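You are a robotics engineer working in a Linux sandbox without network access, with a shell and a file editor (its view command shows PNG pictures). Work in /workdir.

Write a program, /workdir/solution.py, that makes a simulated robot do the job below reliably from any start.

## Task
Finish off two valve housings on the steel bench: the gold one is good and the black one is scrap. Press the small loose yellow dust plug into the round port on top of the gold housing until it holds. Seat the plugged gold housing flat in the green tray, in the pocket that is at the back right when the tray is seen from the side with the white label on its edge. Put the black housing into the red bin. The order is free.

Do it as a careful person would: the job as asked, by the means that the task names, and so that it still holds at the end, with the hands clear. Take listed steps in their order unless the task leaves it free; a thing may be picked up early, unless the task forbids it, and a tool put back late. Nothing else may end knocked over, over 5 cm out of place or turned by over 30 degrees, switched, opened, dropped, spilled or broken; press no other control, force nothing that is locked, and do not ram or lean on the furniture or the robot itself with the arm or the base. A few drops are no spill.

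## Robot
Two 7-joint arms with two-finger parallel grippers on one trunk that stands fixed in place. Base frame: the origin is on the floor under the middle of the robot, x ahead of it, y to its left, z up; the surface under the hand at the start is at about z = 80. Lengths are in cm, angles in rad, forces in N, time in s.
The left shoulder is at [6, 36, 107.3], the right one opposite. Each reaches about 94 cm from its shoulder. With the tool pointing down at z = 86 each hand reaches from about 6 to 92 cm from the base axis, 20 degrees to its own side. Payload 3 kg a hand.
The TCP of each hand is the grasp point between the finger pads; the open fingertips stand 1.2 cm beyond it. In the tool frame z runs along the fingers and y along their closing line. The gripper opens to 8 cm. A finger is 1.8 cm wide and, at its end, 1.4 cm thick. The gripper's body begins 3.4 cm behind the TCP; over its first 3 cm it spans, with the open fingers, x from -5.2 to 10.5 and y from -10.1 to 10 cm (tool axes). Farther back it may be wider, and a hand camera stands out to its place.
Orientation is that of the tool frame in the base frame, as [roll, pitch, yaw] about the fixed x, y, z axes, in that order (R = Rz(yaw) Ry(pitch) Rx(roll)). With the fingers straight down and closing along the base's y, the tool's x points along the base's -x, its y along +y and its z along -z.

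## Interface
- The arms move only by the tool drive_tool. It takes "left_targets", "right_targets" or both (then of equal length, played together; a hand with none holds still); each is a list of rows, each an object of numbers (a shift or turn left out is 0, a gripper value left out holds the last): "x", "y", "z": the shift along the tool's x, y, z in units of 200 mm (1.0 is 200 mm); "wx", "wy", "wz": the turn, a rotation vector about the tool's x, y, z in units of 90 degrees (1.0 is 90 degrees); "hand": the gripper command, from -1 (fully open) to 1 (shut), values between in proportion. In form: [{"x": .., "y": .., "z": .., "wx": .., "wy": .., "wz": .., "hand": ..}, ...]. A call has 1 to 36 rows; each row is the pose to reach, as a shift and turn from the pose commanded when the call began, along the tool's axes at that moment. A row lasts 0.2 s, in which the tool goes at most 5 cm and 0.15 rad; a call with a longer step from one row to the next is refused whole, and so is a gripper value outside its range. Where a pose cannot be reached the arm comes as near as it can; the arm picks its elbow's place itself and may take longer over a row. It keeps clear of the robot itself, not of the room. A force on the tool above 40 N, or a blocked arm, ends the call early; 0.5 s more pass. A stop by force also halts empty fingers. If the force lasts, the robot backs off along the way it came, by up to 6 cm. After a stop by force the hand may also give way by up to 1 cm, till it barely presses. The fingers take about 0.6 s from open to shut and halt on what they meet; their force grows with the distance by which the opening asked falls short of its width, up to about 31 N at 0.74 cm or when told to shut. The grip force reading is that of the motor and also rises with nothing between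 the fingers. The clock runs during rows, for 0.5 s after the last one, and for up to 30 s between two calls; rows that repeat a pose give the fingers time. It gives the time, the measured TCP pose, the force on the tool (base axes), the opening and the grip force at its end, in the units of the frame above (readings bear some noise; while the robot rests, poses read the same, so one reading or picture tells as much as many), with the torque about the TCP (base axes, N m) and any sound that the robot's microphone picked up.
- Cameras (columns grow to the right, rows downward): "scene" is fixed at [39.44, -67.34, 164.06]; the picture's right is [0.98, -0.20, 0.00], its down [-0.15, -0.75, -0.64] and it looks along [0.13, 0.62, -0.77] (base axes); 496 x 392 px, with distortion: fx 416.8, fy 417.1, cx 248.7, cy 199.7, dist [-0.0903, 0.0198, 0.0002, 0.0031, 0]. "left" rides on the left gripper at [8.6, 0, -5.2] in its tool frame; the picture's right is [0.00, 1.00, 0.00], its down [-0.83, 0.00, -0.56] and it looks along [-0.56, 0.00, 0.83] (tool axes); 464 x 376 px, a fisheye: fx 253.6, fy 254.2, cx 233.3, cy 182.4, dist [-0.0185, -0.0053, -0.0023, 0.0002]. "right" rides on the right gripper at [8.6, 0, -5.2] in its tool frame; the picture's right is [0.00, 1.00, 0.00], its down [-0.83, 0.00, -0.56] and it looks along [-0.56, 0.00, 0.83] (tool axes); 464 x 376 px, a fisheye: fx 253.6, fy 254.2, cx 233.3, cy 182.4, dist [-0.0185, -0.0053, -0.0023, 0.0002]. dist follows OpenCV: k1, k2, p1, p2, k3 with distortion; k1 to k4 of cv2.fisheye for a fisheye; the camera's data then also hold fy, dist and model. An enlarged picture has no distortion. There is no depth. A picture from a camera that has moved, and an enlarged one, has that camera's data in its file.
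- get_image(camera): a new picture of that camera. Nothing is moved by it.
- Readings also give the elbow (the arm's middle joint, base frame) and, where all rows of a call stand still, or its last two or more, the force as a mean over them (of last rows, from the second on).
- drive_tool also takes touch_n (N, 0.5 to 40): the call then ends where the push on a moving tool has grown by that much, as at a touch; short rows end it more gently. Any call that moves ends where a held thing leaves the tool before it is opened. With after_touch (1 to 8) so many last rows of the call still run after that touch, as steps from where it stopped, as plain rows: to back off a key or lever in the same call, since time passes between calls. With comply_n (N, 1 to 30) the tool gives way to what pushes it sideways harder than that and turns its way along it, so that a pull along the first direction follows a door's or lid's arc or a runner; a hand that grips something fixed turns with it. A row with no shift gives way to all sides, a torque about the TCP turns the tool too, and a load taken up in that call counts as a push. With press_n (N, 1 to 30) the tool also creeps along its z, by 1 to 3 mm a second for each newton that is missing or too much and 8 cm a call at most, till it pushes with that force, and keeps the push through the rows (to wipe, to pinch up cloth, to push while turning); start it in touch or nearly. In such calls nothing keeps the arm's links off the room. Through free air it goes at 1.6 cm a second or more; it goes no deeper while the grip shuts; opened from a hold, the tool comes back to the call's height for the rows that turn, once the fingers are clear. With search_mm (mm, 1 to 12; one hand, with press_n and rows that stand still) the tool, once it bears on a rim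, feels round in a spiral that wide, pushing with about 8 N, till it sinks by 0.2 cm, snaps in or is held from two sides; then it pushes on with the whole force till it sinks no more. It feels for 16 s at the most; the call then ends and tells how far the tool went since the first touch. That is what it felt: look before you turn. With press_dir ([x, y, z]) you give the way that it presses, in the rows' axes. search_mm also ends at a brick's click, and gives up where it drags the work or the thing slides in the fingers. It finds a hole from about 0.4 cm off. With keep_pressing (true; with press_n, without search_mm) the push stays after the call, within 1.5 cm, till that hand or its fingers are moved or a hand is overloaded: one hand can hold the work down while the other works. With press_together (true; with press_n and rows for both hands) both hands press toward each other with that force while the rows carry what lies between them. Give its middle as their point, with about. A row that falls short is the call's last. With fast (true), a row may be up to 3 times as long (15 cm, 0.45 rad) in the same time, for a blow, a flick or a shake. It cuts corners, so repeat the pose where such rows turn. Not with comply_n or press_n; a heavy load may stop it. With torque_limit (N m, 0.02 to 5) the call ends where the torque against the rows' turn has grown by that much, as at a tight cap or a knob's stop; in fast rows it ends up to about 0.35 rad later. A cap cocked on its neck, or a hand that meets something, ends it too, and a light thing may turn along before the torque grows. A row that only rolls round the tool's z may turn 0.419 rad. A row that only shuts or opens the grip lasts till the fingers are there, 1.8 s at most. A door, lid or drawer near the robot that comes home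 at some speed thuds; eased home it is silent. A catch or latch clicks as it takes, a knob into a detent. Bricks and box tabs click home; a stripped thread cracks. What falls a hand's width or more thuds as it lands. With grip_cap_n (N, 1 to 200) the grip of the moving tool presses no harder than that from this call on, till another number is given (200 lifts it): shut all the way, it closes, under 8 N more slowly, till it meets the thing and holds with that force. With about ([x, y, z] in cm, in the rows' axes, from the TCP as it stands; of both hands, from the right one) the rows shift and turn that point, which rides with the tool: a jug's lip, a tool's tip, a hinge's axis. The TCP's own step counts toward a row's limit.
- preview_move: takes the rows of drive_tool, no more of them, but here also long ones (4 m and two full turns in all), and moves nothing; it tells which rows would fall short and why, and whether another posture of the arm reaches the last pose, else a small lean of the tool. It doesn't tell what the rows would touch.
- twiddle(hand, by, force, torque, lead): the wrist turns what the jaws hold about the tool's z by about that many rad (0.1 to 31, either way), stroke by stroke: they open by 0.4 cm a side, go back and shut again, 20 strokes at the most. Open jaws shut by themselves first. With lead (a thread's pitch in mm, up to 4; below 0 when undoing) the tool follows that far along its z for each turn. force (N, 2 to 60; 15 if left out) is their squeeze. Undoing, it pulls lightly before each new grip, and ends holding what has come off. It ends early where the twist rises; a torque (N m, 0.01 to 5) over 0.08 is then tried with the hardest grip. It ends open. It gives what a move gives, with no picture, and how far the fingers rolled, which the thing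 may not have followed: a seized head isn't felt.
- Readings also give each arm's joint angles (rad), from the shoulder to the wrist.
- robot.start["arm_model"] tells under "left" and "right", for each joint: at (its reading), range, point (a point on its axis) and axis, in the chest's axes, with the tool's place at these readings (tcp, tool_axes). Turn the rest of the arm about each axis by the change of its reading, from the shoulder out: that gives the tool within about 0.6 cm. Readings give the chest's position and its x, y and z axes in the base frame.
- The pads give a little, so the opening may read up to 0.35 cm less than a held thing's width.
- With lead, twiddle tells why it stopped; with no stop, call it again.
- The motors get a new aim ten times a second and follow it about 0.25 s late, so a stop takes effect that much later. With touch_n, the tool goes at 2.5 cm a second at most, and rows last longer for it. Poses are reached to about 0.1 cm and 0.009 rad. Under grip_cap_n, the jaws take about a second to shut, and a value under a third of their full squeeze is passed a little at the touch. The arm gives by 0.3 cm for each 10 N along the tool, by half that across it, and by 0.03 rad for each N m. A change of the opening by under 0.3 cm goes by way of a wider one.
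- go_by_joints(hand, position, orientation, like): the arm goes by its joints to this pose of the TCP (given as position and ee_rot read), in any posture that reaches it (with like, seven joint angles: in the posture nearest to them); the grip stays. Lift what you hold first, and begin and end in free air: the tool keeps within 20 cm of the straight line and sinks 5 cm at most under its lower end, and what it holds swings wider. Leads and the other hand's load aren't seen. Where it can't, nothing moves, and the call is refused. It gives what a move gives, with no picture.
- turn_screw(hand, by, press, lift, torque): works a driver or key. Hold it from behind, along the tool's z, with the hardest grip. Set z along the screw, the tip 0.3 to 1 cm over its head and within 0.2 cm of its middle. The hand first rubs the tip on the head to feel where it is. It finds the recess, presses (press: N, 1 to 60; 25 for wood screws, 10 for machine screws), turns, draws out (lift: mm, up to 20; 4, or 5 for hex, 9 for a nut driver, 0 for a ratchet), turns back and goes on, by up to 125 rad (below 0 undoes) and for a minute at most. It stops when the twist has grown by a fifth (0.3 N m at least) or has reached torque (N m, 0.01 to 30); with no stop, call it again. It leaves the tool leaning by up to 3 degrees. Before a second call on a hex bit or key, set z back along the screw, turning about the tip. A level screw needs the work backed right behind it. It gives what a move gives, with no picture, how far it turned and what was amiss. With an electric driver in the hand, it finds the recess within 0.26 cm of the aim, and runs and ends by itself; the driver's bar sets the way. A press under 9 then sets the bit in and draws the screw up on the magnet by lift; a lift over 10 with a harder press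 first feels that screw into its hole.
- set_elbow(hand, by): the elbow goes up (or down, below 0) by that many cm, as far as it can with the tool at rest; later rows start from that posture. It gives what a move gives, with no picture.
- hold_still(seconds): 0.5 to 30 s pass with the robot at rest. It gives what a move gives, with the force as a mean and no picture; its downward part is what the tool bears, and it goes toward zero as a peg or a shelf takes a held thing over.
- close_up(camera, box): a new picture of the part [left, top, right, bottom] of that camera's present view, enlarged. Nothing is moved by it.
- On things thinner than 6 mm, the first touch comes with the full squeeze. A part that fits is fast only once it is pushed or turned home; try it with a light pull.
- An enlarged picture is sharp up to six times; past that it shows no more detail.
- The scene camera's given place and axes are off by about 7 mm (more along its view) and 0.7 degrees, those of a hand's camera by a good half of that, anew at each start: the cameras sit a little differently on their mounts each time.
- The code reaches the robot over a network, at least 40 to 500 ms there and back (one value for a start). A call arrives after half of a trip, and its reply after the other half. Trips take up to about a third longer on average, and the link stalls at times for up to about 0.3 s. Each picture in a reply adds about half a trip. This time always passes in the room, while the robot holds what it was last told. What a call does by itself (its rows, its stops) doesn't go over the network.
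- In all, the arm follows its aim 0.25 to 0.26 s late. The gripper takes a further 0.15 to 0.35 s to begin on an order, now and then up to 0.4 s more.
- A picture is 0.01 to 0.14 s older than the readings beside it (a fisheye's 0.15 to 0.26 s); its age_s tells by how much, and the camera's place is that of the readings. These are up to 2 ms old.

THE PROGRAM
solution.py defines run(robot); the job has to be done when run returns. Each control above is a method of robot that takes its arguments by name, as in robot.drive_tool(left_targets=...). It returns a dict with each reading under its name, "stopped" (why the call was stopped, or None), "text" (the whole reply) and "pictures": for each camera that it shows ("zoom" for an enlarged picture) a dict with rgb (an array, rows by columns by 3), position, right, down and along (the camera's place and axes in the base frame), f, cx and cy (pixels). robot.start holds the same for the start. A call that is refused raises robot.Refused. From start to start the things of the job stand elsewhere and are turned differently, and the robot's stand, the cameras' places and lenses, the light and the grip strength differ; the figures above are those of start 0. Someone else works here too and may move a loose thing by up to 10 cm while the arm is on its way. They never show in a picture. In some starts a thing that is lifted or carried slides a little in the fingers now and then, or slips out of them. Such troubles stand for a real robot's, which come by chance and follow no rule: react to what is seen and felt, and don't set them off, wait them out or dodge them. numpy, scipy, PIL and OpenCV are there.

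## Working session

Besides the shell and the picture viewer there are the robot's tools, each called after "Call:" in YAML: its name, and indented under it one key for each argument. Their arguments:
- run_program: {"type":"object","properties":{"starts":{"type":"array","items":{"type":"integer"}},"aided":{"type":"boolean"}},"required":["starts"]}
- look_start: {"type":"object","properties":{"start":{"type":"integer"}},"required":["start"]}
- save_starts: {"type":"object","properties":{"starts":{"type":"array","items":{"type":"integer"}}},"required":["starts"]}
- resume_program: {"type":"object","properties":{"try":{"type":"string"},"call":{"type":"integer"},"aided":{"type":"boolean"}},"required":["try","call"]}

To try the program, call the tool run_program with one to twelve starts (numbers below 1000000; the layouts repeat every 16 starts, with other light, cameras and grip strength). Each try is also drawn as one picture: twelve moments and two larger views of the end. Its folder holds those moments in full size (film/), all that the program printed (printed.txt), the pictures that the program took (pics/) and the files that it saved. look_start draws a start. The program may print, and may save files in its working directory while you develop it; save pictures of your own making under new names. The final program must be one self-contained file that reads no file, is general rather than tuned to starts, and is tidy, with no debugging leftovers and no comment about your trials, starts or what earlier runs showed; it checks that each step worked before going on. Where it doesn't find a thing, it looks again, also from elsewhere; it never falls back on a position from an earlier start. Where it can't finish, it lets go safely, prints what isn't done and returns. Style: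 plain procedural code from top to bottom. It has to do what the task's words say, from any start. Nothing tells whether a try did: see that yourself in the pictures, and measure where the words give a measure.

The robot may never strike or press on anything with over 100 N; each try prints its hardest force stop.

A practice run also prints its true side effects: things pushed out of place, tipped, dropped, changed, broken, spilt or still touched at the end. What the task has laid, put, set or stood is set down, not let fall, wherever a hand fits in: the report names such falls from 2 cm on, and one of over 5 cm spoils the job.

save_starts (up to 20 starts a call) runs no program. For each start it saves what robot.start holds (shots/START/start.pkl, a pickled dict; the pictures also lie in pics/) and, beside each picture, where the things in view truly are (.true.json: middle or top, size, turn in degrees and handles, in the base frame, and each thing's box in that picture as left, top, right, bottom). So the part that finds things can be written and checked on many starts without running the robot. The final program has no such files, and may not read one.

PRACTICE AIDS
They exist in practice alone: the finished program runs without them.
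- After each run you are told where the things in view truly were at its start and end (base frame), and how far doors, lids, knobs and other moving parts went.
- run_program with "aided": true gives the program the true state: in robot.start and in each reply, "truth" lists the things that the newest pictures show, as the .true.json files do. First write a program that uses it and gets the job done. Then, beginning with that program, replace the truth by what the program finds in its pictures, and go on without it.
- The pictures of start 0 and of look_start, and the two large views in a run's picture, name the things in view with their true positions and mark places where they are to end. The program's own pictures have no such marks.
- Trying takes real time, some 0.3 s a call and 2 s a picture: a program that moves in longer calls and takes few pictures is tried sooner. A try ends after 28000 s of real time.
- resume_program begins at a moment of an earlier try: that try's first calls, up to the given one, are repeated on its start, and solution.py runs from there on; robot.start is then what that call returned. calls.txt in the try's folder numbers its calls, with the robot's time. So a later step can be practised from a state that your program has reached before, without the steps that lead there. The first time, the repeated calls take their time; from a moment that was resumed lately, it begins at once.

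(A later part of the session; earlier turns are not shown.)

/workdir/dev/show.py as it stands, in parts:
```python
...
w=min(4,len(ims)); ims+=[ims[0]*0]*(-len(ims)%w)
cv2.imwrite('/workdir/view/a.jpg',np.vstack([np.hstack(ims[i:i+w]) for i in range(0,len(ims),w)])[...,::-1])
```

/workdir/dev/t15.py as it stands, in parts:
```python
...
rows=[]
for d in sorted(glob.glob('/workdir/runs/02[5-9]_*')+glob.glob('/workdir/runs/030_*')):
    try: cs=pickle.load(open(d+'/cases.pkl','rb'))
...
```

Call:
run_program:
  starts: [100,101,102,103,104,105,106,107]

```text
start 100: the program ran to its end; ended at 234 s after 135 calls; force stops 0; side effects: none; picture: runs/034_start100/film.png
truly, at the start (base frame, cm): valve housing middle [55.0, 6.3, 81.1], turned -44.0 degrees; green tray fourth pocket top [74.6, 5.2, 80.8], turned -92.0 degrees; valve housing middle [39.4, -0.1, 81.1], turned -75.0 degrees; reject bin top [54.2, -39.5, 80.4], turned -9.0 degrees; dust plug middle [74.8, 15.9, 83.5], turned -92.0 degrees; valve housing middle [67.5, 27.2, 81.9], turned -88.0 degrees; valve housing middle [75.0, 14.6, 81.9], turned -92.0 degrees; valve housing middle [74.7, 27.4, 81.9], turned -88.0 degrees; part tray middle [71.2, 10.0, 80.8], turned -92.0 degrees; reject bin middle [54.2, -39.5, 86.2], turned -9.0 degrees; dust plug middle [49.0, 18.0, 81.0], turned -90.0 degrees; part tray middle [71.0, 32.0, 80.8], turned -88.0 degrees; valve housing middle [67.3, 36.6, 81.9], turned -88.0 degrees; code reader middle [72.4, -19.9, 88.3], turned -160.0 degrees; cell lamp switch middle [69.5, 48.2, 86.7], turned to 90.0 degrees (shut 0.0, open 90.0); sponge middle [71.0, -9.0, 81.6]
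truly, at the end (base frame, cm): valve housing middle [74.6, 5.2, 81.9], turned -91.0 degrees; green tray fourth pocket top [74.6, 5.2, 80.8], turned -92.0 degrees; valve housing middle [51.3, -41.0, 81.5], turned -13.0 degrees; reject bin top [54.1, -39.5, 80.4], turned -9.0 degrees; reject bin middle [54.1, -39.5, 86.2], turned -9.0 degrees; cell lamp switch middle [69.5, 48.2, 86.7], turned to 90.0 degrees (shut 0.0, open 90.0); start button middle [69.5, 53.2, 86.2], slid to -0.0 (shut 0.0, open 0.4); valve housing middle [67.3, 36.6, 81.9], turned -88.0 degrees; reset button middle [69.5, 57.8, 86.2], slid to -0.0 (shut 0.0, open 0.4); valve housing middle [67.5, 27.2, 81.9], turned -88.0 degrees; route card middle [69.0, -37.0, 80.1], turned -87.0 degrees; part tray middle [71.0, 32.0, 80.8], turned -88.0 degrees; ink pad middle [73.0, -52.0, 80.8], turned -93.0 degrees; shuttle switch middle [69.5, 63.2, 86.7], turned to 0.0 degrees (shut 0.0, open 90.0); code reader middle [72.4, -19.9, 88.3], turned -160.0 degrees
truly, parts that move: cell lamp switch turns from 0 (shut) to 90 (open) degrees: 90 at the start, 90 to 90 on the way, 90 at the end; start button slides from 0 (shut) to 4 (open) mm: -0 at the start, -0 to -0 on the way, -0 at the end; reset button slides from 0 (shut) to 4 (open) mm: -0 at the start, -0 to -0 on the way, -0 at the end; shuttle switch turns from 0 (shut) to 90 (open) degrees: 0 at the start, 0 to 0 on the way, 0 at the end; ultrasonic bath timer knob turns from 0 (shut) to 270 (open) degrees: 0 at the start, 0 to 0 on the way, 0 at the end; spray bottle trigger turns from 0 (shut) to 20 (open) degrees: -0 at the start, -0 to -0 on the way, -0 at the end; ultrasonic bath power button slides from 0 (shut) to 2 (open) mm: -0 at the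 start, -0 to -0 on the way, -0 at the end; test button slides from 0 (shut) to 4 (open) mm: -0 at the start, -0 to -0 on the way, -0 at the end
Could not put the black housing into the bin this time: the black housing slipped out of the fingers
The job is done.

start 101: the program ran to its end; ended at 210 s after 129 calls; force stops 0; side effects: none; picture: runs/034_start101/film.png
truly, at the start (base frame, cm): valve housing middle [61.6, 7.9, 81.1], turned 170.0 degrees; green tray fourth pocket top [84.6, 5.2, 80.8], turned -92.0 degrees; valve housing middle [49.6, 0.8, 81.1], turned 129.0 degrees; reject bin top [56.9, -28.3, 80.4], turned -164.0 degrees; reject bin middle [56.9, -28.3, 86.2], turned -164.0 degrees; dust plug middle [59.0, 18.0, 81.0], turned -90.0 degrees; code reader middle [82.4, -19.9, 88.3], turned -160.0 degrees; route card middle [79.0, -37.0, 80.1], turned -87.0 degrees
truly, at the end (base frame, cm): valve housing middle [84.7, 5.2, 81.9], turned 88.0 degrees; green tray fourth pocket top [84.6, 5.2, 80.8], turned -92.0 degrees; valve housing middle [55.5, -26.4, 81.5], turned 16.0 degrees; reject bin top [56.9, -28.3, 80.4], turned -164.0 degrees; reject bin middle [56.9, -28.3, 86.2], turned -164.0 degrees
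truly, parts that move: tools drawer slides from 0 (shut) to 400 (open) mm: 0 at the start, 0 to 0 on the way, 0 at the end; spares drawer slides from 0 (shut) to 400 (open) mm: 0 at the start, 0 to 0 on the way, 0 at the end; cell lamp switch turns from 0 (shut) to 90 (open) degrees: 90 at the start, 90 to 90 on the way, 90 at the end; test button slides from 0 (shut) to 4 (open) mm: -0 at the start, -0 to -0 on the way, -0 at the end; start button slides from 0 (shut) to 4 (open) mm: -0 at the start, -0 to -0 on the way, -0 at the end; reset button slides from 0 (shut) to 4 (open) mm: -0 at the start, -0 to -0 on the way, -0 at the end; gauge plunger slides from 0 (shut) to 29 (open) mm: -0 at the start, -0 to -0 on the way, -0 at the end
The job is done.

start 102: the program ran to its end; ended at 263 s after 144 calls; force stops 0; side effects: none; picture: runs/034_start102/film.png
truly, at the start (base frame, cm): valve housing middle [59.5, 2.4, 81.1], turned 107.0 degrees; green tray fourth pocket top [74.6, 10.2, 80.8], turned -92.0 degrees; valve housing middle [39.8, -2.1, 81.1], turned 43.0 degrees; reject bin top [54.0, -23.3, 80.4], turned 2.0 degrees; reject bin middle [54.0, -23.3, 86.2], turned 2.0 degrees; code reader middle [72.4, -14.9, 88.3], turned -160.0 degrees; route card middle [69.0, -32.0, 80.1], turned -87.0 degrees; dust plug middle [49.0, 23.0, 81.0], turned -90.0 degrees; sponge middle [71.0, -4.0, 81.6]; rubber stamp middle [80.0, -29.0, 83.9], turned -86.0 degrees; dust plug middle [74.8, 20.9, 83.5], turned -92.0 degrees; valve housing middle [67.5, 32.2, 81.9], turned -89.0 degrees
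truly, at the end (base frame, cm): valve housing middle [74.7, 10.1, 81.9], turned 88.0 degrees; green tray fourth pocket top [74.6, 10.2, 80.8], turned -92.0 degrees; valve housing middle [53.3, -25.6, 81.5], turned 2.0 degrees; reject bin top [54.0, -23.3, 80.4], turned 2.0 degrees; reject bin middle [54.0, -23.3, 86.2], turned 2.0 degrees; cell lamp switch middle [69.5, 53.2, 86.7], turned to 90.0 degrees (shut 0.0, open 90.0); valve housing middle [67.3, 41.6, 81.9], turned -89.0 degrees; valve housing middle [67.5, 32.2, 81.9], turned -89.0 degrees; start button middle [69.5, 58.2, 86.2], slid to -0.0 (shut 0.0, open 0.4); part tray middle [71.0, 37.0, 80.8], turned -89.0 degrees; ink pad middle [73.0, -47.0, 80.8], turned -93.0 degrees; route card middle [69.0, -32.0, 80.1], turned -87.0 degrees; reset button middle [69.5, 62.8, 86.2], slid to -0.0 (shut 0.0, open 0.4)
truly, parts that move: cell lamp switch turns from 0 (shut) to 90 (open) degrees: 90 at the start, 90 to 90 on the way, 90 at the end; start button slides from 0 (shut) to 4 (open) mm: -0 at the start, -0 to -0 on the way, -0 at the end; reset button slides from 0 (shut) to 4 (open) mm: -0 at the start, -0 to -0 on the way, -0 at the end; ultrasonic bath timer knob turns from 0 (shut) to 270 (open) degrees: 0 at the start, 0 to 0 on the way, 0 at the end; test button slides from 0 (shut) to 4 (open) mm: -0 at the start, -0 to -0 on the way, -0 at the end; gauge plunger slides from 0 (shut) to 29 (open) mm: -0 at the start, -0 to -0 on the way, -0 at the end; tester clamp turns from 0 (shut) to 100 (open) degrees: 100 at the start, 100 to 100 on the way, 100 at the end
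Could not put the black housing into the bin this time: the black housing is no longer where it was seen
The job is done.

start 103: the program ran to its end; ended at 284 s after 135 calls; force stops 0; side effects: none; picture: runs/034_start103/film.png
truly, at the start (base frame, cm): valve housing middle [46.6, 4.4, 81.1], turned -28.0 degrees; green tray fourth pocket top [79.6, 10.2, 80.8], turned -92.0 degrees; valve housing middle [58.4, -1.5, 81.1], turned 53.0 degrees; reject bin top [51.4, -35.9, 80.4], turned 113.0 degrees; dust plug middle [54.0, 23.0, 81.0], turned -90.0 degrees; code reader middle [77.4, -14.9, 88.3], turned -160.0 degrees; valve housing middle [72.5, 32.2, 81.9], turned -88.0 degrees; reject bin middle [51.4, -35.9, 86.2], turned 113.0 degrees; valve housing middle [72.3, 41.6, 81.9], turned -88.0 degrees; dust plug middle [79.8, 20.9, 83.5], turned -92.0 degrees; part tray middle [76.0, 37.0, 80.8], turned -88.0 degrees; valve housing middle [79.7, 32.4, 81.9], turned -88.0 degrees; part tray middle [76.2, 15.0, 80.8], turned -92.0 degrees; sponge middle [76.0, -4.0, 81.6]; valve housing middle [80.0, 19.6, 81.9], turned -92.0 degrees; route card middle [74.0, -32.0, 80.1], turned -87.0 degrees
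truly, at the end (base frame, cm): valve housing middle [79.6, 10.2, 81.9], turned -92.0 degrees; green tray fourth pocket top [79.6, 10.2, 80.8], turned -92.0 degrees; valve housing middle [53.2, -34.0, 81.5], turned -67.0 degrees; reject bin top [51.4, -35.9, 80.4], turned 113.0 degrees; reject bin middle [51.4, -35.9, 86.2], turned 113.0 degrees; cell lamp switch middle [74.5, 53.2, 86.7], turned to 90.0 degrees (shut 0.0, open 90.0); valve housing middle [72.3, 41.6, 81.9], turned -88.0 degrees; valve housing middle [72.5, 32.2, 81.9], turned -88.0 degrees
truly, parts that move: cell lamp switch turns from 0 (shut) to 90 (open) degrees: 90 at the start, 90 to 90 on the way, 90 at the end; start button slides from 0 (shut) to 4 (open) mm: -0 at the start, -0 to -0 on the way, -0 at the end; gauge plunger slides from 0 (shut) to 29 (open) mm: -0 at the start, -0 to -0 on the way, -0 at the end; test button slides from 0 (shut) to 4 (open) mm: -0 at the start, -0 to -0 on the way, -0 at the end; tools drawer slides from 0 (shut) to 400 (open) mm: 0 at the start, 0 to 0 on the way, 0 at the end; ultrasonic bath timer knob turns from 0 (shut) to 270 (open) degrees: 0 at the start, 0 to 0 on the way, 0 at the end; spray bottle trigger turns from 0 (shut) to 20 (open) degrees: -0 at the start, -0 to -0 on the way, -0 at the end; reset button slides from 0 (shut) to 4 (open) mm: -0 at the start, -0 to -0 on the way, -0 at the end
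The job is done.

start 104: the program ran to its end; ended at 237 s after 155 calls; force stops 0; side effects: none; picture: runs/034_start104/film.png
truly, at the start (base frame, cm): valve housing middle [43.6, 5.7, 81.1], turned -178.0 degrees; green tray fourth pocket top [74.6, 5.2, 80.8], turned -92.0 degrees; valve housing middle [56.5, -9.0, 81.1], turned 2.0 degrees; reject bin top [54.6, -40.8, 80.4], turned 1.0 degrees; code reader middle [72.4, -19.9, 88.3], turned -160.0 degrees; reject bin middle [54.6, -40.8, 86.2], turned 1.0 degrees; dust plug middle [74.8, 15.9, 83.5], turned -92.0 degrees; valve housing middle [67.5, 27.2, 81.9], turned -88.0 degrees; valve housing middle [75.0, 14.6, 81.9], turned -92.0 degrees; valve housing middle [74.7, 27.4, 81.9], turned -88.0 degrees; dust plug middle [49.0, 18.0, 81.0], turned -90.0 degrees; route card middle [69.0, -37.0, 80.1], turned -87.0 degrees; part tray middle [71.2, 10.0, 80.8], turned -92.0 degrees; valve housing middle [67.3, 36.6, 81.9], turned -88.0 degrees; part tray middle [71.0, 32.0, 80.8], turned -88.0 degrees; rubber stamp middle [80.0, -34.0, 83.9], turned -86.0 degrees
truly, at the end (base frame, cm): valve housing middle [74.6, 5.3, 81.9], turned 88.0 degrees; green tray fourth pocket top [74.6, 5.2, 80.8], turned -92.0 degrees; valve housing middle [53.7, -43.2, 81.5], turned 2.0 degrees; reject bin top [54.6, -40.8, 80.4], turned 1.0 degrees; reject bin middle [54.6, -40.8, 86.2], turned 1.0 degrees; cell lamp switch middle [69.5, 48.2, 86.7], turned to 90.0 degrees (shut 0.0, open 90.0); start button middle [69.5, 53.2, 86.2], slid to -0.0 (shut 0.0, open 0.4); valve housing middle [67.3, 36.6, 81.9], turned -88.0 degrees; reset button middle [69.5, 57.8, 86.2], slid to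 -0.0 (shut 0.0, open 0.4); valve housing middle [67.5, 27.2, 81.9], turned -88.0 degrees; route card middle [69.0, -37.0, 80.1], turned -87.0 degrees; part tray middle [71.0, 32.0, 80.8], turned -88.0 degrees; shuttle switch middle [69.5, 63.2, 86.7], turned to 0.0 degrees (shut 0.0, open 90.0); ink pad middle [73.0, -52.0, 80.8], turned -93.0 degrees; code reader middle [72.4, -19.9, 88.3], turned -160.0 degrees
truly, parts that move: cell lamp switch turns from 0 (shut) to 90 (open) degrees: 90 at the start, 90 to 90 on the way, 90 at the end; start button slides from 0 (shut) to 4 (open) mm: -0 at the start, -0 to -0 on the way, -0 at the end; reset button slides from 0 (shut) to 4 (open) mm: -0 at the start, -0 to -0 on the way, -0 at the end; gauge plunger slides from 0 (shut) to 29 (open) mm: -0 at the start, -0 to -0 on the way, -0 at the end; test button slides from 0 (shut) to 4 (open) mm: -0 at the start, -0 to -0 on the way, -0 at the end; ultrasonic bath timer knob turns from 0 (shut) to 270 (open) degrees: 0 at the start, 0 to 0 on the way, 0 at the end; ultrasonic bath power button slides from 0 (shut) to 2 (open) mm: -0 at the start, -0 to -0 on the way, -0 at the end; shuttle switch turns from 0 (shut) to 90 (open) degrees: 0 at the start, 0 to 0 on the way, 0 at the end
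Could not put the black housing into the bin this time: the black housing is no longer where it was seen
The job is done.

start 105: the program ran to its end; ended at 226 s after 134 calls; force stops 0; side effects: none; picture: runs/034_start105/film.png
truly, at the start (base frame, cm): valve housing middle [52.4, -3.0, 81.1], turned 72.0 degrees; green tray fourth pocket top [79.6, 0.2, 80.8], turned -92.0 degrees; valve housing middle [60.8, -12.8, 81.1], turned 93.0 degrees; reject bin top [51.4, -31.9, 80.4], turned -63.0 degrees; reject bin middle [51.4, -31.9, 86.2], turned -63.0 degrees; dust plug middle [54.0, 13.0, 81.0], turned -90.0 degrees; valve housing middle [72.5, 22.2, 81.9], turned -89.0 degrees; dust plug middle [79.8, 10.9, 83.5], turned -92.0 degrees; code reader middle [77.4, -24.9, 88.3], turned -160.0 degrees; valve housing middle [72.3, 31.6, 81.9], turned -89.0 degrees; part tray middle [76.2, 5.0, 80.8], turned -92.0 degrees; valve housing middle [80.0, 9.6, 81.9], turned -92.0 degrees; valve housing middle [79.7, 22.4, 81.9], turned -89.0 degrees; part tray middle [76.0, 27.0, 80.8], turned -89.0 degrees
truly, at the end (base frame, cm): valve housing middle [79.6, 0.2, 81.9], turned 87.0 degrees; green tray fourth pocket top [79.6, 0.2, 80.8], turned -92.0 degrees; valve housing middle [47.5, -29.5, 81.5], turned -63.0 degrees; reject bin top [51.4, -31.9, 80.4], turned -63.0 degrees; reject bin middle [51.4, -31.9, 86.2], turned -63.0 degrees; cell lamp switch middle [74.5, 43.2, 86.7], turned to 90.0 degrees (shut 0.0, open 90.0); start button middle [74.5, 48.2, 86.2], slid to -0.0 (shut 0.0, open 0.4); reset button middle [74.5, 52.8, 86.2], slid to -0.0 (shut 0.0, open 0.4); valve housing middle [72.3, 31.6, 81.9], turned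 -89.0 degrees
truly, parts that move: cell lamp switch turns from 0 (shut) to 90 (open) degrees: 90 at the start, 90 to 90 on the way, 90 at the end; start button slides from 0 (shut) to 4 (open) mm: -0 at the start, -0 to -0 on the way, -0 at the end; reset button slides from 0 (shut) to 4 (open) mm: -0 at the start, -0 to -0 on the way, -0 at the end; shuttle switch turns from 0 (shut) to 90 (open) degrees: 0 at the start, 0 to 0 on the way, 0 at the end; test button slides from 0 (shut) to 4 (open) mm: -0 at the start, -0 to -0 on the way, -0 at the end; tools drawer slides from 0 (shut) to 400 (open) mm: 0 at the start, 0 to 0 on the way, 0 at the end; gauge plunger slides from 0 (shut) to 29 (open) mm: -0 at the start, -0 to -0 on the way, -0 at the end; tester clamp turns from 0 (shut) to 100 (open) degrees: 100 at the start, 100 to 100 on the way, 100 at the end
The job is done.

start 106: the program ran to its end; ended at 214 s after 137 calls; force stops 0; side effects: none; picture: runs/034_start106/film.png
truly, at the start (base frame, cm): valve housing middle [43.8, 12.8, 81.1], turned 84.0 degrees; green tray fourth pocket top [79.6, 10.2, 80.8], turned -92.0 degrees; valve housing middle [45.6, 1.4, 81.1], turned 155.0 degrees; reject bin top [54.4, -20.5, 80.4], turned 75.0 degrees; code reader middle [77.4, -14.9, 88.3], turned -160.0 degrees; reject bin middle [54.4, -20.5, 86.2], turned 75.0 degrees; dust plug middle [54.0, 23.0, 81.0], turned -90.0 degrees; valve housing middle [72.5, 32.2, 81.9], turned -89.0 degrees; valve housing middle [72.3, 41.6, 81.9], turned -89.0 degrees; dust plug middle [79.8, 20.9, 83.5], turned -92.0 degrees; cell lamp switch middle [74.5, 53.2, 86.7], turned to 90.0 degrees (shut 0.0, open 90.0); part tray middle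 [76.0, 37.0, 80.8], turned -89.0 degrees; valve housing middle [79.7, 32.4, 81.9], turned -89.0 degrees; sponge middle [76.0, -4.0, 81.6]
truly, at the end (base frame, cm): valve housing middle [79.7, 10.1, 81.9], turned 88.0 degrees; green tray fourth pocket top [79.6, 10.2, 80.8], turned -92.0 degrees; valve housing middle [56.4, -22.6, 81.5], turned -107.0 degrees; reject bin middle [54.4, -20.5, 86.2], turned 75.0 degrees; cell lamp switch middle [74.5, 53.2, 86.7], turned to 90.0 degrees (shut 0.0, open 90.0); valve housing middle [72.3, 41.6, 81.9], turned -89.0 degrees; valve housing middle [72.5, 32.2, 81.9], turned -89.0 degrees
truly, parts that move: cell lamp switch turns from 0 (shut) to 90 (open) degrees: 90 at the start, 90 to 90 on the way, 90 at the end; tools drawer slides from 0 (shut) to 400 (open) mm: 0 at the start, 0 to 0 on the way, 0 at the end; ultrasonic bath timer knob turns from 0 (shut) to 270 (open) degrees: 0 at the start, 0 to 0 on the way, 0 at the end; start button slides from 0 (shut) to 4 (open) mm: -0 at the start, -0 to -0 on the way, -0 at the end; reset button slides from 0 (shut) to 4 (open) mm: -0 at the start, -0 to -0 on the way, -0 at the end; test button slides from 0 (shut) to 4 (open) mm: -0 at the start, -0 to -0 on the way, -0 at the end; gauge plunger slides from 0 (shut) to 29 (open) mm: -0 at the start, -0 to -0 on the way, -0 at the end; tester clamp turns from 0 (shut) to 100 (open) degrees: 100 at the start, 100 to 100 on the way, 100 at the end
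The job is done.

start 107: the program ran to its end; ended at 284 s after 184 calls; force stops 0; side effects: none; picture: runs/034_start107/film.png
truly, at the start (base frame, cm): valve housing middle [58.8, 11.6, 81.1], turned -164.0 degrees; green tray fourth pocket top [79.6, 10.2, 80.8], turned -92.0 degrees; valve housing middle [61.2, 0.9, 81.1], turned -70.0 degrees; reject bin top [52.7, -33.2, 80.4], turned 100.0 degrees; code reader middle [77.4, -14.9, 88.3], turned -160.0 degrees; dust plug middle [54.0, 23.0, 81.0], turned -90.0 degrees; reject bin middle [52.7, -33.2, 86.2], turned 100.0 degrees; route card middle [74.0, -32.0, 80.1], turned -87.0 degrees; sponge middle [76.0, -4.0, 81.6]; rubber stamp middle [85.0, -29.0, 83.9], turned -86.0 degrees; valve housing middle [72.5, 32.2, 81.9], turned -89.0 degrees; dust plug middle [79.8, 20.9, 83.5], turned -92.0 degrees; part tray middle [76.2, 15.0, 80.8], turned -92.0 degrees; valve housing middle [80.0, 19.6, 81.9], turned -92.0 degrees
truly, at the end (base frame, cm): valve housing middle [79.5, 10.2, 81.9], turned -92.0 degrees; green tray fourth pocket top [79.6, 10.2, 80.8], turned -92.0 degrees; valve housing middle [55.1, -33.9, 81.5], turned -81.0 degrees; reject bin top [52.7, -33.2, 80.4], turned 100.0 degrees; reject bin middle [52.7, -33.2, 86.2], turned 100.0 degrees; cell lamp switch middle [74.5, 53.2, 86.7], turned to 90.0 degrees (shut 0.0, open 90.0); valve housing middle [72.3, 41.6, 81.9], turned -89.0 degrees; valve housing middle [72.5, 32.2, 81.9], turned -89.0 degrees
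truly, parts that move: cell lamp switch turns from 0 (shut) to 90 (open) degrees: 90 at the start, 90 to 90 on the way, 90 at the end; test button slides from 0 (shut) to 4 (open) mm: -0 at the start, -0 to -0 on the way, -0 at the end; tools drawer slides from 0 (shut) to 400 (open) mm: 0 at the start, 0 to 0 on the way, 0 at the end; ultrasonic bath timer knob turns from 0 (shut) to 270 (open) degrees: 0 at the start, 0 to 0 on the way, 0 at the end; ultrasonic bath power button slides from 0 (shut) to 2 (open) mm: -0 at the start, -0 to -0 on the way, -0 at the end; start button slides from 0 (shut) to 4 (open) mm: -0 at the start, -0 to -0 on the way, -0 at the end; reset button slides from 0 (shut) to 4 (open) mm: -0 at the start, -0 to -0 on the way, -0 at the end; gauge plunger slides from 0 (shut) to 29 (open) mm: -0 at the start, -0 to -0 on the way, -0 at the end
Could not seat the gold housing in the tray this time: the gold housing slipped out of the fingers
The job is done.
```

```bash
cd /workdir; cat > dev/last.py <<'EOF'
# usage: last.py pattern -> view/a.jpg: the last three enlarged pictures of each run
import sys,glob,cv2,numpy as np
tiles=[]
for d in sorted(glob.glob('/workdir/runs/'+sys.argv[1])):
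    z=sorted(glob.glob(d+'/pics/*_zoom.png'),key=lambda p:int(p.split('/')[-1].split('_')[0]))[-3:]
    row=np.hstack([cv2.resize(cv2.imread(p),(230,230),interpolation=cv2.INTER_AREA) for p in z])
    cv2.putText(row,d.split('start')[-1],(3,22),0,0.8,(255,255,255),4); cv2.putText(row,d.split('start')[-1],(3,22),0,0.8,(0,0,0),2)
    tiles.append(row)
tiles+=[tiles[0]*0]*(len(tiles)%2)
cv2.imwrite('/workdir/view/a.jpg',np.vstack([np.hstack(tiles[i:i+2]) for i in range(0,len(tiles),2)]))
EOF
python3 dev/last.py '034_*'
```

```text
(no output)
```

View /workdir/view/a.jpg

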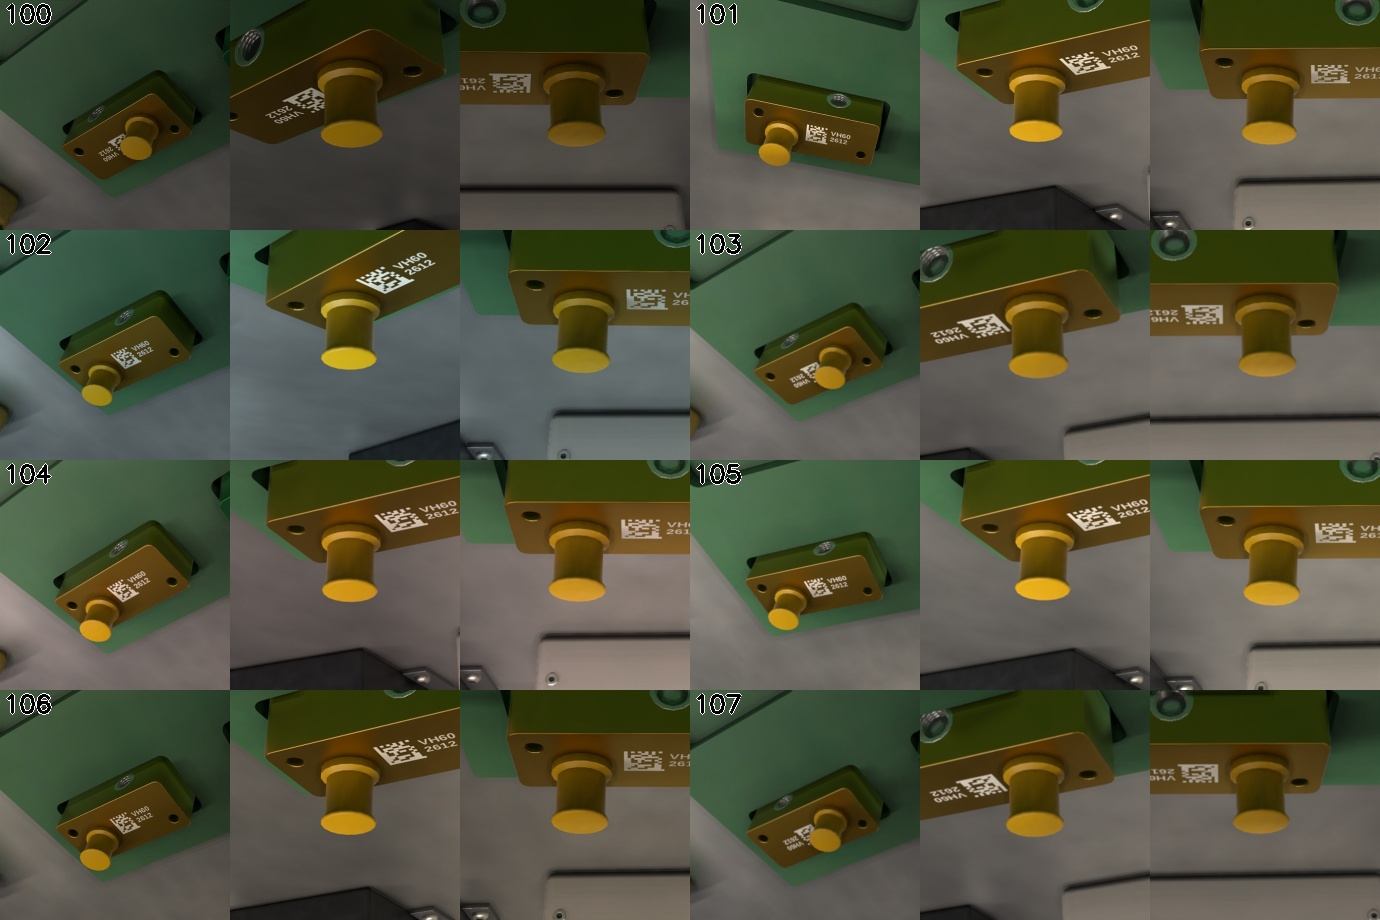

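Call:
run_program:
  starts: [108,109,110,111,112,113,114,115]

```text
start 108: the program ran to its end; ended at 208 s after 133 calls; force stops 0; side effects: none; picture: runs/035_start108/film.png
truly, at the start (base frame, cm): valve housing middle [51.9, 6.3, 81.1], turned 108.0 degrees; green tray fourth pocket top [79.6, 5.2, 80.8], turned -92.0 degrees; valve housing middle [58.2, 1.7, 81.1], turned -67.0 degrees; reject bin top [59.4, -45.8, 80.4], turned 9.0 degrees; dust plug middle [79.8, 15.9, 83.5], turned -92.0 degrees; valve housing middle [72.5, 27.2, 81.9], turned -89.0 degrees; dust plug middle [54.0, 18.0, 81.0], turned -90.0 degrees; valve housing middle [80.0, 14.6, 81.9], turned -92.0 degrees; part tray middle [76.2, 10.0, 80.8], turned -92.0 degrees; valve housing middle [79.7, 27.4, 81.9], turned -89.0 degrees; code reader middle [77.4, -19.9, 88.3], turned -160.0 degrees; part tray middle [76.0, 32.0, 80.8], turned -89.0 degrees; valve housing middle [72.3, 36.6, 81.9], turned -89.0 degrees; cell lamp switch middle [74.5, 48.2, 86.7], turned to 90.0 degrees (shut 0.0, open 90.0); reject bin middle [59.4, -45.8, 86.2], turned 9.0 degrees
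truly, at the end (base frame, cm): valve housing middle [79.7, 4.9, 81.9], turned 89.0 degrees; green tray fourth pocket top [79.6, 5.2, 80.8], turned -92.0 degrees; valve housing middle [58.9, -48.3, 81.5], turned -170.0 degrees; reject bin top [59.4, -45.8, 80.4], turned 9.0 degrees; reject bin middle [59.4, -45.8, 86.2], turned 9.0 degrees; cell lamp switch middle [74.5, 48.2, 86.7], turned to 90.0 degrees (shut 0.0, open 90.0); valve housing middle [72.3, 36.6, 81.9], turned -89.0 degrees; start button middle [74.5, 53.2, 86.2], slid to -0.0 (shut 0.0, open 0.4); reset button middle [74.5, 57.8, 86.2], slid to -0.0 (shut 0.0, open 0.4)
truly, parts that move: cell lamp switch turns from 0 (shut) to 90 (open) degrees: 90 at the start, 90 to 90 on the way, 90 at the end; start button slides from 0 (shut) to 4 (open) mm: -0 at the start, -0 to -0 on the way, -0 at the end; test button slides from 0 (shut) to 4 (open) mm: -0 at the start, -0 to -0 on the way, -0 at the end; gauge plunger slides from 0 (shut) to 29 (open) mm: -0 at the start, -0 to -0 on the way, -0 at the end; tools drawer slides from 0 (shut) to 400 (open) mm: 0 at the start, 0 to 0 on the way, 0 at the end; ultrasonic bath timer knob turns from 0 (shut) to 270 (open) degrees: 0 at the start, 0 to 0 on the way, 0 at the end; ultrasonic bath power button slides from 0 (shut) to 2 (open) mm: -0 at the start, -0 to -0 on the way, -0 at the end; spares drawer slides from 0 (shut) to 400 (open) mm: 0 at the start, 0 to 0 on the way, 0 at the end
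The job is done.

start 109: the program ran to its end; ended at 291 s after 176 calls; force stops 0; side effects: none; picture: runs/035_start109/film.png
truly, at the start (base frame, cm): valve housing middle [69.9, 1.4, 81.1], turned 72.0 degrees; green tray fourth pocket top [84.6, 5.2, 80.8], turned -92.0 degrees; valve housing middle [63.4, -6.8, 81.1], turned 71.0 degrees; reject bin top [54.6, -25.7, 80.4], turned -174.0 degrees; reject bin middle [54.6, -25.7, 86.2], turned -174.0 degrees; code reader middle [82.4, -19.9, 88.3], turned -160.0 degrees; dust plug middle [59.0, 18.0, 81.0], turned -90.0 degrees
truly, at the end (base frame, cm): valve housing middle [84.6, 5.3, 81.9], turned 88.0 degrees; green tray fourth pocket top [84.6, 5.2, 80.8], turned -92.0 degrees; valve housing middle [53.3, -23.4, 83.4], turned -178.0 degrees; reject bin top [54.6, -25.7, 80.4], turned -174.0 degrees; reject bin middle [54.6, -25.7, 86.2], turned -174.0 degrees
truly, parts that move: gauge plunger slides from 0 (shut) to 29 (open) mm: -0 at the start, -0 to -0 on the way, -0 at the end; test button slides from 0 (shut) to 4 (open) mm: -0 at the start, -0 to -0 on the way, -0 at the end; tools drawer slides from 0 (shut) to 400 (open) mm: 0 at the start, 0 to 0 on the way, 0 at the end; spares drawer slides from 0 (shut) to 400 (open) mm: 0 at the start, 0 to 0 on the way, 0 at the end; cell lamp switch turns from 0 (shut) to 90 (open) degrees: 90 at the start, 90 to 90 on the way, 90 at the end; start button slides from 0 (shut) to 4 (open) mm: -0 at the start, -0 to -0 on the way, -0 at the end; reset button slides from 0 (shut) to 4 (open) mm: -0 at the start, -0 to -0 on the way, -0 at the end
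Could not put the black housing into the bin this time: the black housing slipped out of the fingers
Could not seat the gold housing in the tray this time: the gold housing slipped out of the fingers
Could not seat the gold housing in the tray this time: the gold housing slipped out of the fingers
The job is done.

start 110: the program ran to its end; ended at 448 s after 275 calls; force stops 0; side effects: none; picture: runs/035_start110/film.png
truly, at the start (base frame, cm): valve housing middle [50.8, 4.3, 81.1], turned 19.0 degrees; green tray fourth pocket top [79.6, 10.2, 80.8], turned -92.0 degrees; valve housing middle [60.0, -2.7, 81.1], turned -159.0 degrees; reject bin top [52.4, -26.2, 80.4], turned -119.0 degrees; reject bin middle [52.4, -26.2, 86.2], turned -119.0 degrees; code reader middle [77.4, -14.9, 88.3], turned -160.0 degrees; dust plug middle [54.0, 23.0, 81.0], turned -90.0 degrees; route card middle [74.0, -32.0, 80.1], turned -87.0 degrees
truly, at the end (base frame, cm): valve housing middle [79.6, 10.1, 81.9], turned 89.0 degrees; green tray fourth pocket top [79.6, 10.2, 80.8], turned -92.0 degrees; valve housing middle [49.8, -26.1, 81.5], turned -119.0 degrees; reject bin top [52.4, -26.2, 80.4], turned -119.0 degrees; reject bin middle [52.4, -26.2, 86.2], turned -119.0 degrees; cell lamp switch middle [74.5, 53.2, 86.7], turned to 90.0 degrees (shut 0.0, open 90.0); valve housing middle [72.3, 41.6, 81.9], turned -88.0 degrees; valve housing middle [72.5, 32.2, 81.9], turned -88.0 degrees; start button middle [74.5, 58.2, 86.2], slid to -0.0 (shut 0.0, open 0.4)
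truly, parts that move: cell lamp switch turns from 0 (shut) to 90 (open) degrees: 90 at the start, 90 to 90 on the way, 90 at the end; gauge plunger slides from 0 (shut) to 29 (open) mm: -0 at the start, -0 to -0 on the way, -0 at the end; test button slides from 0 (shut) to 4 (open) mm: -0 at the start, -0 to -0 on the way, -0 at the end; tools drawer slides from 0 (shut) to 400 (open) mm: 0 at the start, 0 to 0 on the way, 0 at the end; start button slides from 0 (shut) to 4 (open) mm: -0 at the start, -0 to -0 on the way, -0 at the end; reset button slides from 0 (shut) to 4 (open) mm: -0 at the start, -0 to -0 on the way, -0 at the end; tester clamp turns from 0 (shut) to 100 (open) degrees: 100 at the start, 100 to 100 on the way, 100 at the end
Could not press the plug into the gold housing this time: the plug slipped out of the fingers
Could not press the plug into the gold housing this time: the plug slipped out of the fingers
Could not seat the gold housing in the tray this time: the gold housing slipped out of the fingers
Could not seat the gold housing in the tray this time: the gold housing slipped out of the fingers
The job is done.

start 111: the program ran to its end; ended at 271 s after 161 calls; force stops 0; side effects: done tray was pushed out of place; picture: runs/035_start111/film.png
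truly, at the start (base frame, cm): valve housing middle [47.0, 1.1, 81.1], turned 14.0 degrees; green tray fourth pocket top [74.6, 5.2, 80.8], turned -92.0 degrees; valve housing middle [39.8, -9.2, 81.1], turned 109.0 degrees; reject bin top [48.3, -22.0, 80.4], turned 90.0 degrees; valve housing middle [67.5, 27.2, 81.9], turned -89.0 degrees; valve housing middle [74.7, 27.4, 81.9], turned -89.0 degrees; valve housing middle [67.3, 36.6, 81.9], turned -89.0 degrees; dust plug middle [74.8, 15.9, 83.5], turned -92.0 degrees; part tray middle [71.0, 32.0, 80.8], turned -89.0 degrees; cell lamp switch middle [69.5, 48.2, 86.7], turned to 90.0 degrees (shut 0.0, open 90.0); valve housing middle [75.0, 14.6, 81.9], turned -92.0 degrees; reject bin middle [48.3, -22.0, 86.2], turned 90.0 degrees; dust plug middle [49.0, 18.0, 81.0], turned -90.0 degrees; part tray middle [71.2, 10.0, 80.8], turned -92.0 degrees; start button middle [69.5, 53.2, 86.2], slid to -0.0 (shut 0.0, open 0.4); code reader middle [72.4, -19.9, 88.3], turned -160.0 degrees
truly, at the end (base frame, cm): valve housing middle [47.6, 1.5, 81.9], turned 20.0 degrees; green tray fourth pocket top [47.9, 1.3, 80.8], turned -160.0 degrees; valve housing middle [50.3, -24.2, 81.5], turned 90.0 degrees; reject bin top [48.3, -22.0, 80.4], turned 90.0 degrees; reject bin middle [48.3, -22.0, 86.2], turned 90.0 degrees; cell lamp switch middle [69.5, 48.2, 86.7], turned to 90.0 degrees (shut 0.0, open 90.0); start button middle [69.5, 53.2, 86.2], slid to -0.0 (shut 0.0, open 0.4); valve housing middle [67.3, 36.6, 81.9], turned -89.0 degrees; reset button middle [69.5, 57.8, 86.2], slid to -0.0 (shut 0.0, open 0.4); valve housing middle [67.5, 27.2, 81.9], turned -89.0 degrees; route card middle [69.0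, -37.0, 80.1], turned -87.0 degrees; ink pad middle [73.0, -52.0, 80.8], turned -93.0 degrees; part tray middle [71.0, 32.0, 80.8], turned -89.0 degrees; shuttle switch middle [69.5, 63.2, 86.7], turned to 0.0 degrees (shut 0.0, open 90.0); code reader middle [72.4, -19.9, 88.3], turned -160.0 degrees
truly, parts that move: cell lamp switch turns from 0 (shut) to 90 (open) degrees: 90 at the start, 90 to 90 on the way, 90 at the end; start button slides from 0 (shut) to 4 (open) mm: -0 at the start, -0 to -0 on the way, -0 at the end; reset button slides from 0 (shut) to 4 (open) mm: -0 at the start, -0 to -0 on the way, -0 at the end; shuttle switch turns from 0 (shut) to 90 (open) degrees: 0 at the start, 0 to 0 on the way, 0 at the end; tools drawer slides from 0 (shut) to 400 (open) mm: 0 at the start, 0 to 0 on the way, 0 at the end; spares drawer slides from 0 (shut) to 400 (open) mm: 0 at the start, 0 to 0 on the way, 0 at the end; test button slides from 0 (shut) to 4 (open) mm: -0 at the start, -0 to -0 on the way, -0 at the end; gauge plunger slides from 0 (shut) to 29 (open) mm: -0 at the start, -0 to -0 on the way, -0 at the end
Could not seat the gold housing in the tray this time: the gold housing has turned in the fingers
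The job is done.

start 112: the program ran to its end; ended at 240 s after 132 calls; force stops 0; side effects: none; picture: runs/035_start112/film.png
truly, at the start (base frame, cm): valve housing middle [64.8, 8.2, 81.1], turned -96.0 degrees; green tray fourth pocket top [79.6, 5.2, 80.8], turned -92.0 degrees; valve housing middle [62.6, -5.6, 81.1], turned 95.0 degrees; reject bin top [56.1, -29.0, 80.4], turned -45.0 degrees; dust plug middle [54.0, 18.0, 81.0], turned -90.0 degrees; valve housing middle [72.5, 27.2, 81.9], turned -89.0 degrees; reject bin middle [56.1, -29.0, 86.2], turned -45.0 degrees; valve housing middle [72.3, 36.6, 81.9], turned -89.0 degrees; part tray middle [76.0, 32.0, 80.8], turned -89.0 degrees; dust plug middle [79.8, 15.9, 83.5], turned -92.0 degrees; cell lamp switch middle [74.5, 48.2, 86.7], turned to 90.0 degrees (shut 0.0, open 90.0); valve housing middle [79.7, 27.4, 81.9], turned -89.0 degrees; code reader middle [77.4, -19.9, 88.3], turned -160.0 degrees; valve housing middle [80.0, 14.6, 81.9], turned -92.0 degrees; part tray middle [76.2, 10.0, 80.8], turned -92.0 degrees
truly, at the end (base frame, cm): valve housing middle [79.5, 5.2, 81.9], turned -92.0 degrees; green tray fourth pocket top [79.6, 5.2, 80.8], turned -92.0 degrees; valve housing middle [56.9, -33.2, 81.5], turned 134.0 degrees; reject bin top [56.1, -29.0, 80.4], turned -45.0 degrees; reject bin middle [56.1, -29.0, 86.2], turned -45.0 degrees; cell lamp switch middle [74.5, 48.2, 86.7], turned to 90.0 degrees (shut 0.0, open 90.0); valve housing middle [72.3, 36.6, 81.9], turned -89.0 degrees; start button middle [74.5, 53.2, 86.2], slid to -0.0 (shut 0.0, open 0.4); reset button middle [74.5, 57.8, 86.2], slid to -0.0 (shut 0.0, open 0.4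); valve housing middle [72.5, 27.2, 81.9], turned -89.0 degrees
truly, parts that move: cell lamp switch turns from 0 (shut) to 90 (open) degrees: 90 at the start, 90 to 90 on the way, 90 at the end; start button slides from 0 (shut) to 4 (open) mm: -0 at the start, -0 to -0 on the way, -0 at the end; reset button slides from 0 (shut) to 4 (open) mm: -0 at the start, -0 to -0 on the way, -0 at the end; gauge plunger slides from 0 (shut) to 29 (open) mm: -0 at the start, -0 to -0 on the way, -0 at the end; test button slides from 0 (shut) to 4 (open) mm: -0 at the start, -0 to -0 on the way, -0 at the end; tools drawer slides from 0 (shut) to 400 (open) mm: 0 at the start, 0 to 0 on the way, 0 at the end; ultrasonic bath timer knob turns from 0 (shut) to 270 (open) degrees: 0 at the start, 0 to 0 on the way, 0 at the end; parts scale tare button slides from 0 (shut) to 2 (open) mm: -0 at the start, -0 to -0 on the way, -0 at the end
The job is done.

start 113: the program ran to its end; ended at 204 s after 135 calls; force stops 0; side effects: none; picture: runs/035_start113/film.png
truly, at the start (base frame, cm): valve housing middle [63.3, 7.6, 81.1], turned 12.0 degrees; green tray fourth pocket top [79.6, 5.2, 80.8], turned -92.0 degrees; valve housing middle [52.0, 0.1, 81.1], turned 1.0 degrees; reject bin top [51.4, -34.2, 80.4], turned -160.0 degrees; dust plug middle [54.0, 18.0, 81.0], turned -90.0 degrees; code reader middle [77.4, -19.9, 88.3], turned -160.0 degrees; reject bin middle [51.4, -34.2, 86.2], turned -160.0 degrees; valve housing middle [72.5, 27.2, 81.9], turned -89.0 degrees; valve housing middle [72.3, 36.6, 81.9], turned -89.0 degrees; dust plug middle [79.8, 15.9, 83.5], turned -92.0 degrees
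truly, at the end (base frame, cm): valve housing middle [79.6, 5.2, 81.9], turned -92.0 degrees; green tray fourth pocket top [79.6, 5.2, 80.8], turned -92.0 degrees; valve housing middle [49.7, -32.4, 81.5], turned 19.0 degrees; reject bin top [51.4, -34.2, 80.4], turned -160.0 degrees; reject bin middle [51.4, -34.2, 86.2], turned -160.0 degrees; cell lamp switch middle [74.5, 48.2, 86.7], turned to 90.0 degrees (shut 0.0, open 90.0); valve housing middle [72.3, 36.6, 81.9], turned -89.0 degrees; start button middle [74.5, 53.2, 86.2], slid to -0.0 (shut 0.0, open 0.4); reset button middle [74.5, 57.8, 86.2], slid to -0.0 (shut 0.0, open 0.4); valve housing middle [72.5, 27.2, 81.9], turned -89.0 degrees
truly, parts that move: cell lamp switch turns from 0 (shut) to 90 (open) degrees: 90 at the start, 90 to 90 on the way, 90 at the end; start button slides from 0 (shut) to 4 (open) mm: -0 at the start, -0 to -0 on the way, -0 at the end; reset button slides from 0 (shut) to 4 (open) mm: -0 at the start, -0 to -0 on the way, -0 at the end; tools drawer slides from 0 (shut) to 400 (open) mm: 0 at the start, 0 to 0 on the way, 0 at the end; spares drawer slides from 0 (shut) to 400 (open) mm: 0 at the start, 0 to 0 on the way, 0 at the end; test button slides from 0 (shut) to 4 (open) mm: -0 at the start, -0 to -0 on the way, -0 at the end; gauge plunger slides from 0 (shut) to 29 (open) mm: -0 at the start, -0 to -0 on the way, -0 at the end; tester clamp turns from 0 (shut) to 100 (open) degrees: 100 at the start, 100 to 100 on the way, 100 at the end
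The job is done.

start 114: the program ran to its end; ended at 202 s after 129 calls; force stops 0; side effects: none; picture: runs/035_start114/film.png
truly, at the start (base frame, cm): valve housing middle [51.1, -5.3, 81.1], turned -134.0 degrees; green tray fourth pocket top [79.6, 0.2, 80.8], turned -92.0 degrees; valve housing middle [58.2, -14.6, 81.1], turned -62.0 degrees; reject bin top [54.9, -44.3, 80.4], turned -18.0 degrees; dust plug middle [54.0, 13.0, 81.0], turned -90.0 degrees; reject bin middle [54.9, -44.3, 86.2], turned -18.0 degrees; valve housing middle [72.5, 22.2, 81.9], turned -88.0 degrees; dust plug middle [79.8, 10.9, 83.5], turned -92.0 degrees; part tray middle [76.2, 5.0, 80.8], turned -92.0 degrees; valve housing middle [80.0, 9.6, 81.9], turned -92.0 degrees; code reader middle [77.4, -24.9, 88.3], turned -160.0 degrees; valve housing middle [79.7, 22.4, 81.9], turned -88.0 degrees; valve housing middle [72.3, 31.6, 81.9], turned -88.0 degrees
truly, at the end (base frame, cm): valve housing middle [79.7, 0.2, 81.9], turned -93.0 degrees; green tray fourth pocket top [79.6, 0.2, 80.8], turned -92.0 degrees; valve housing middle [53.2, -46.2, 81.5], turned -17.0 degrees; reject bin top [54.9, -44.3, 80.4], turned -18.0 degrees; reject bin middle [54.9, -44.3, 86.2], turned -18.0 degrees; cell lamp switch middle [74.5, 43.2, 86.7], turned to 90.0 degrees (shut 0.0, open 90.0); start button middle [74.5, 48.2, 86.2], slid to -0.0 (shut 0.0, open 0.4); reset button middle [74.5, 52.8, 86.2], slid to -0.0 (shut 0.0, open 0.4); valve housing middle [72.3, 31.6, 81.9], turned -88.0 degrees; shuttle switch middle [74.5, 58.2, 86.7], turned to 0.0 degrees (shut 0.0, open 90.0)
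truly, parts that move: cell lamp switch turns from 0 (shut) to 90 (open) degrees: 90 at the start, 90 to 90 on the way, 90 at the end; start button slides from 0 (shut) to 4 (open) mm: -0 at the start, -0 to -0 on the way, -0 at the end; reset button slides from 0 (shut) to 4 (open) mm: -0 at the start, -0 to -0 on the way, -0 at the end; shuttle switch turns from 0 (shut) to 90 (open) degrees: 0 at the start, 0 to 0 on the way, 0 at the end; gauge plunger slides from 0 (shut) to 29 (open) mm: -0 at the start, -0 to -0 on the way, -0 at the end; test button slides from 0 (shut) to 4 (open) mm: -0 at the start, -0 to -0 on the way, -0 at the end; tools drawer slides from 0 (shut) to 400 (open) mm: 0 at the start, 0 to 0 on the way, 0 at the end; spray bottle trigger turns from 0 (shut) to 20 (open) degrees: -0 at the start, -0 to -0 on the way, -0 at the end
The job is done.

start 115: the program ran to its end; ended at 230 s after 141 calls; force stops 0; side effects: none; picture: runs/035_start115/film.png
truly, at the start (base frame, cm): valve housing middle [62.7, -7.0, 81.1], turned -19.0 degrees; green tray fourth pocket top [84.6, 0.2, 80.8], turned -92.0 degrees; valve housing middle [54.1, -11.5, 81.1], turned 70.0 degrees; reject bin top [58.8, -40.9, 80.4], turned -8.0 degrees; reject bin middle [58.8, -40.9, 86.2], turned -8.0 degrees; code reader middle [82.4, -24.9, 88.3], turned -160.0 degrees
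truly, at the end (base frame, cm): valve housing middle [84.8, 0.2, 81.9], turned -92.0 degrees; green tray fourth pocket top [84.6, 0.2, 80.8], turned -92.0 degrees; valve housing middle [54.7, -42.7, 81.5], turned 79.0 degrees; reject bin top [58.8, -40.9, 80.4], turned -8.0 degrees; reject bin middle [58.8, -40.9, 86.2], turned -8.0 degrees; cell lamp switch middle [79.5, 43.2, 86.7], turned to 90.0 degrees (shut 0.0, open 90.0)
truly, parts that move: cell lamp switch turns from 0 (shut) to 90 (open) degrees: 90 at the start, 90 to 90 on the way, 90 at the end; tools drawer slides from 0 (shut) to 400 (open) mm: 0 at the start, 0 to 0 on the way, 0 at the end; spares drawer slides from 0 (shut) to 400 (open) mm: 0 at the start, 0 to 0 on the way, 0 at the end; ultrasonic bath timer knob turns from 0 (shut) to 270 (open) degrees: 0 at the start, 0 to 0 on the way, 0 at the end; test button slides from 0 (shut) to 4 (open) mm: -0 at the start, -0 to -0 on the way, -0 at the end; start button slides from 0 (shut) to 4 (open) mm: -0 at the start, -0 to -0 on the way, -0 at the end; reset button slides from 0 (shut) to 4 (open) mm: -0 at the start, -0 to -0 on the way, -0 at the end; gauge plunger slides from 0 (shut) to 29 (open) mm: -0 at the start, -0 to -0 on the way, -0 at the end
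Could not put the black housing into the bin this time: the black housing is no longer where it was seen
The job is done.
```

```bash
cd /workdir; tail -42 runs/035_start111/calls.txt | tr '\n' ';'; ls runs/035_start111/pics | grep png | tail -22 | tr '\n' ' '; ls runs/035_start111/film
```

```text
120 186.1 s drive_tool;121 186.3 s close_up;122 187.8 s drive_tool;123 190.5 s drive_tool;124 190.7 s close_up;125 192.1 s drive_tool;126 193.4 s drive_tool;127 194.9 s drive_tool;128 196.8 s drive_tool;129 198.3 s drive_tool;130 202.4 s drive_tool;131 206.6 s drive_tool;132 208.0 s drive_tool;133 209.4 s drive_tool;134 211.0 s drive_tool;135 212.9 s drive_tool;136 217.6 s drive_tool;137 219.7 s drive_tool;138 219.9 s get_image;139 220.3 s close_up;140 222.8 s drive_tool;141 223.0 s get_image;142 223.4 s close_up;143 227.7 s drive_tool;144 227.9 s get_image;145 233.0 s drive_tool;146 233.2 s get_image;147 233.6 s close_up;148 236.0 s drive_tool;149 236.2 s get_image;150 236.6 s close_up;151 241.1 s close_up;152 244.9 s drive_tool;153 245.1 s get_image;154 245.5 s close_up;155 252.9 s drive_tool;156 253.1 s close_up;157 264.1 s drive_tool;158 264.3 s close_up;159 265.8 s drive_tool;160 266.0 s close_up;161 270.5 s drive_tool;137_left.png 138_zoom.png 139_left.png 140_zoom.png 143_zoom.png 147_zoom.png 150_zoom.png 167_left.png 168_zoom.png 170_left.png 171_zoom.png 173_left.png 176_left.png 177_zoom.png 179_left.png 180_zoom.png 181_zoom.png 183_left.png 184_zoom.png 187_zoom.png 190_zoom.png 192_zoom.png 00_0s.png
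01_15s.png
02_33s.png
03_57s.png
04_78s.png
05_94s.png
06_117s.png
07_141s.png
08_166s.png
09_197s.png
10_233s.png
11_271s.png
```

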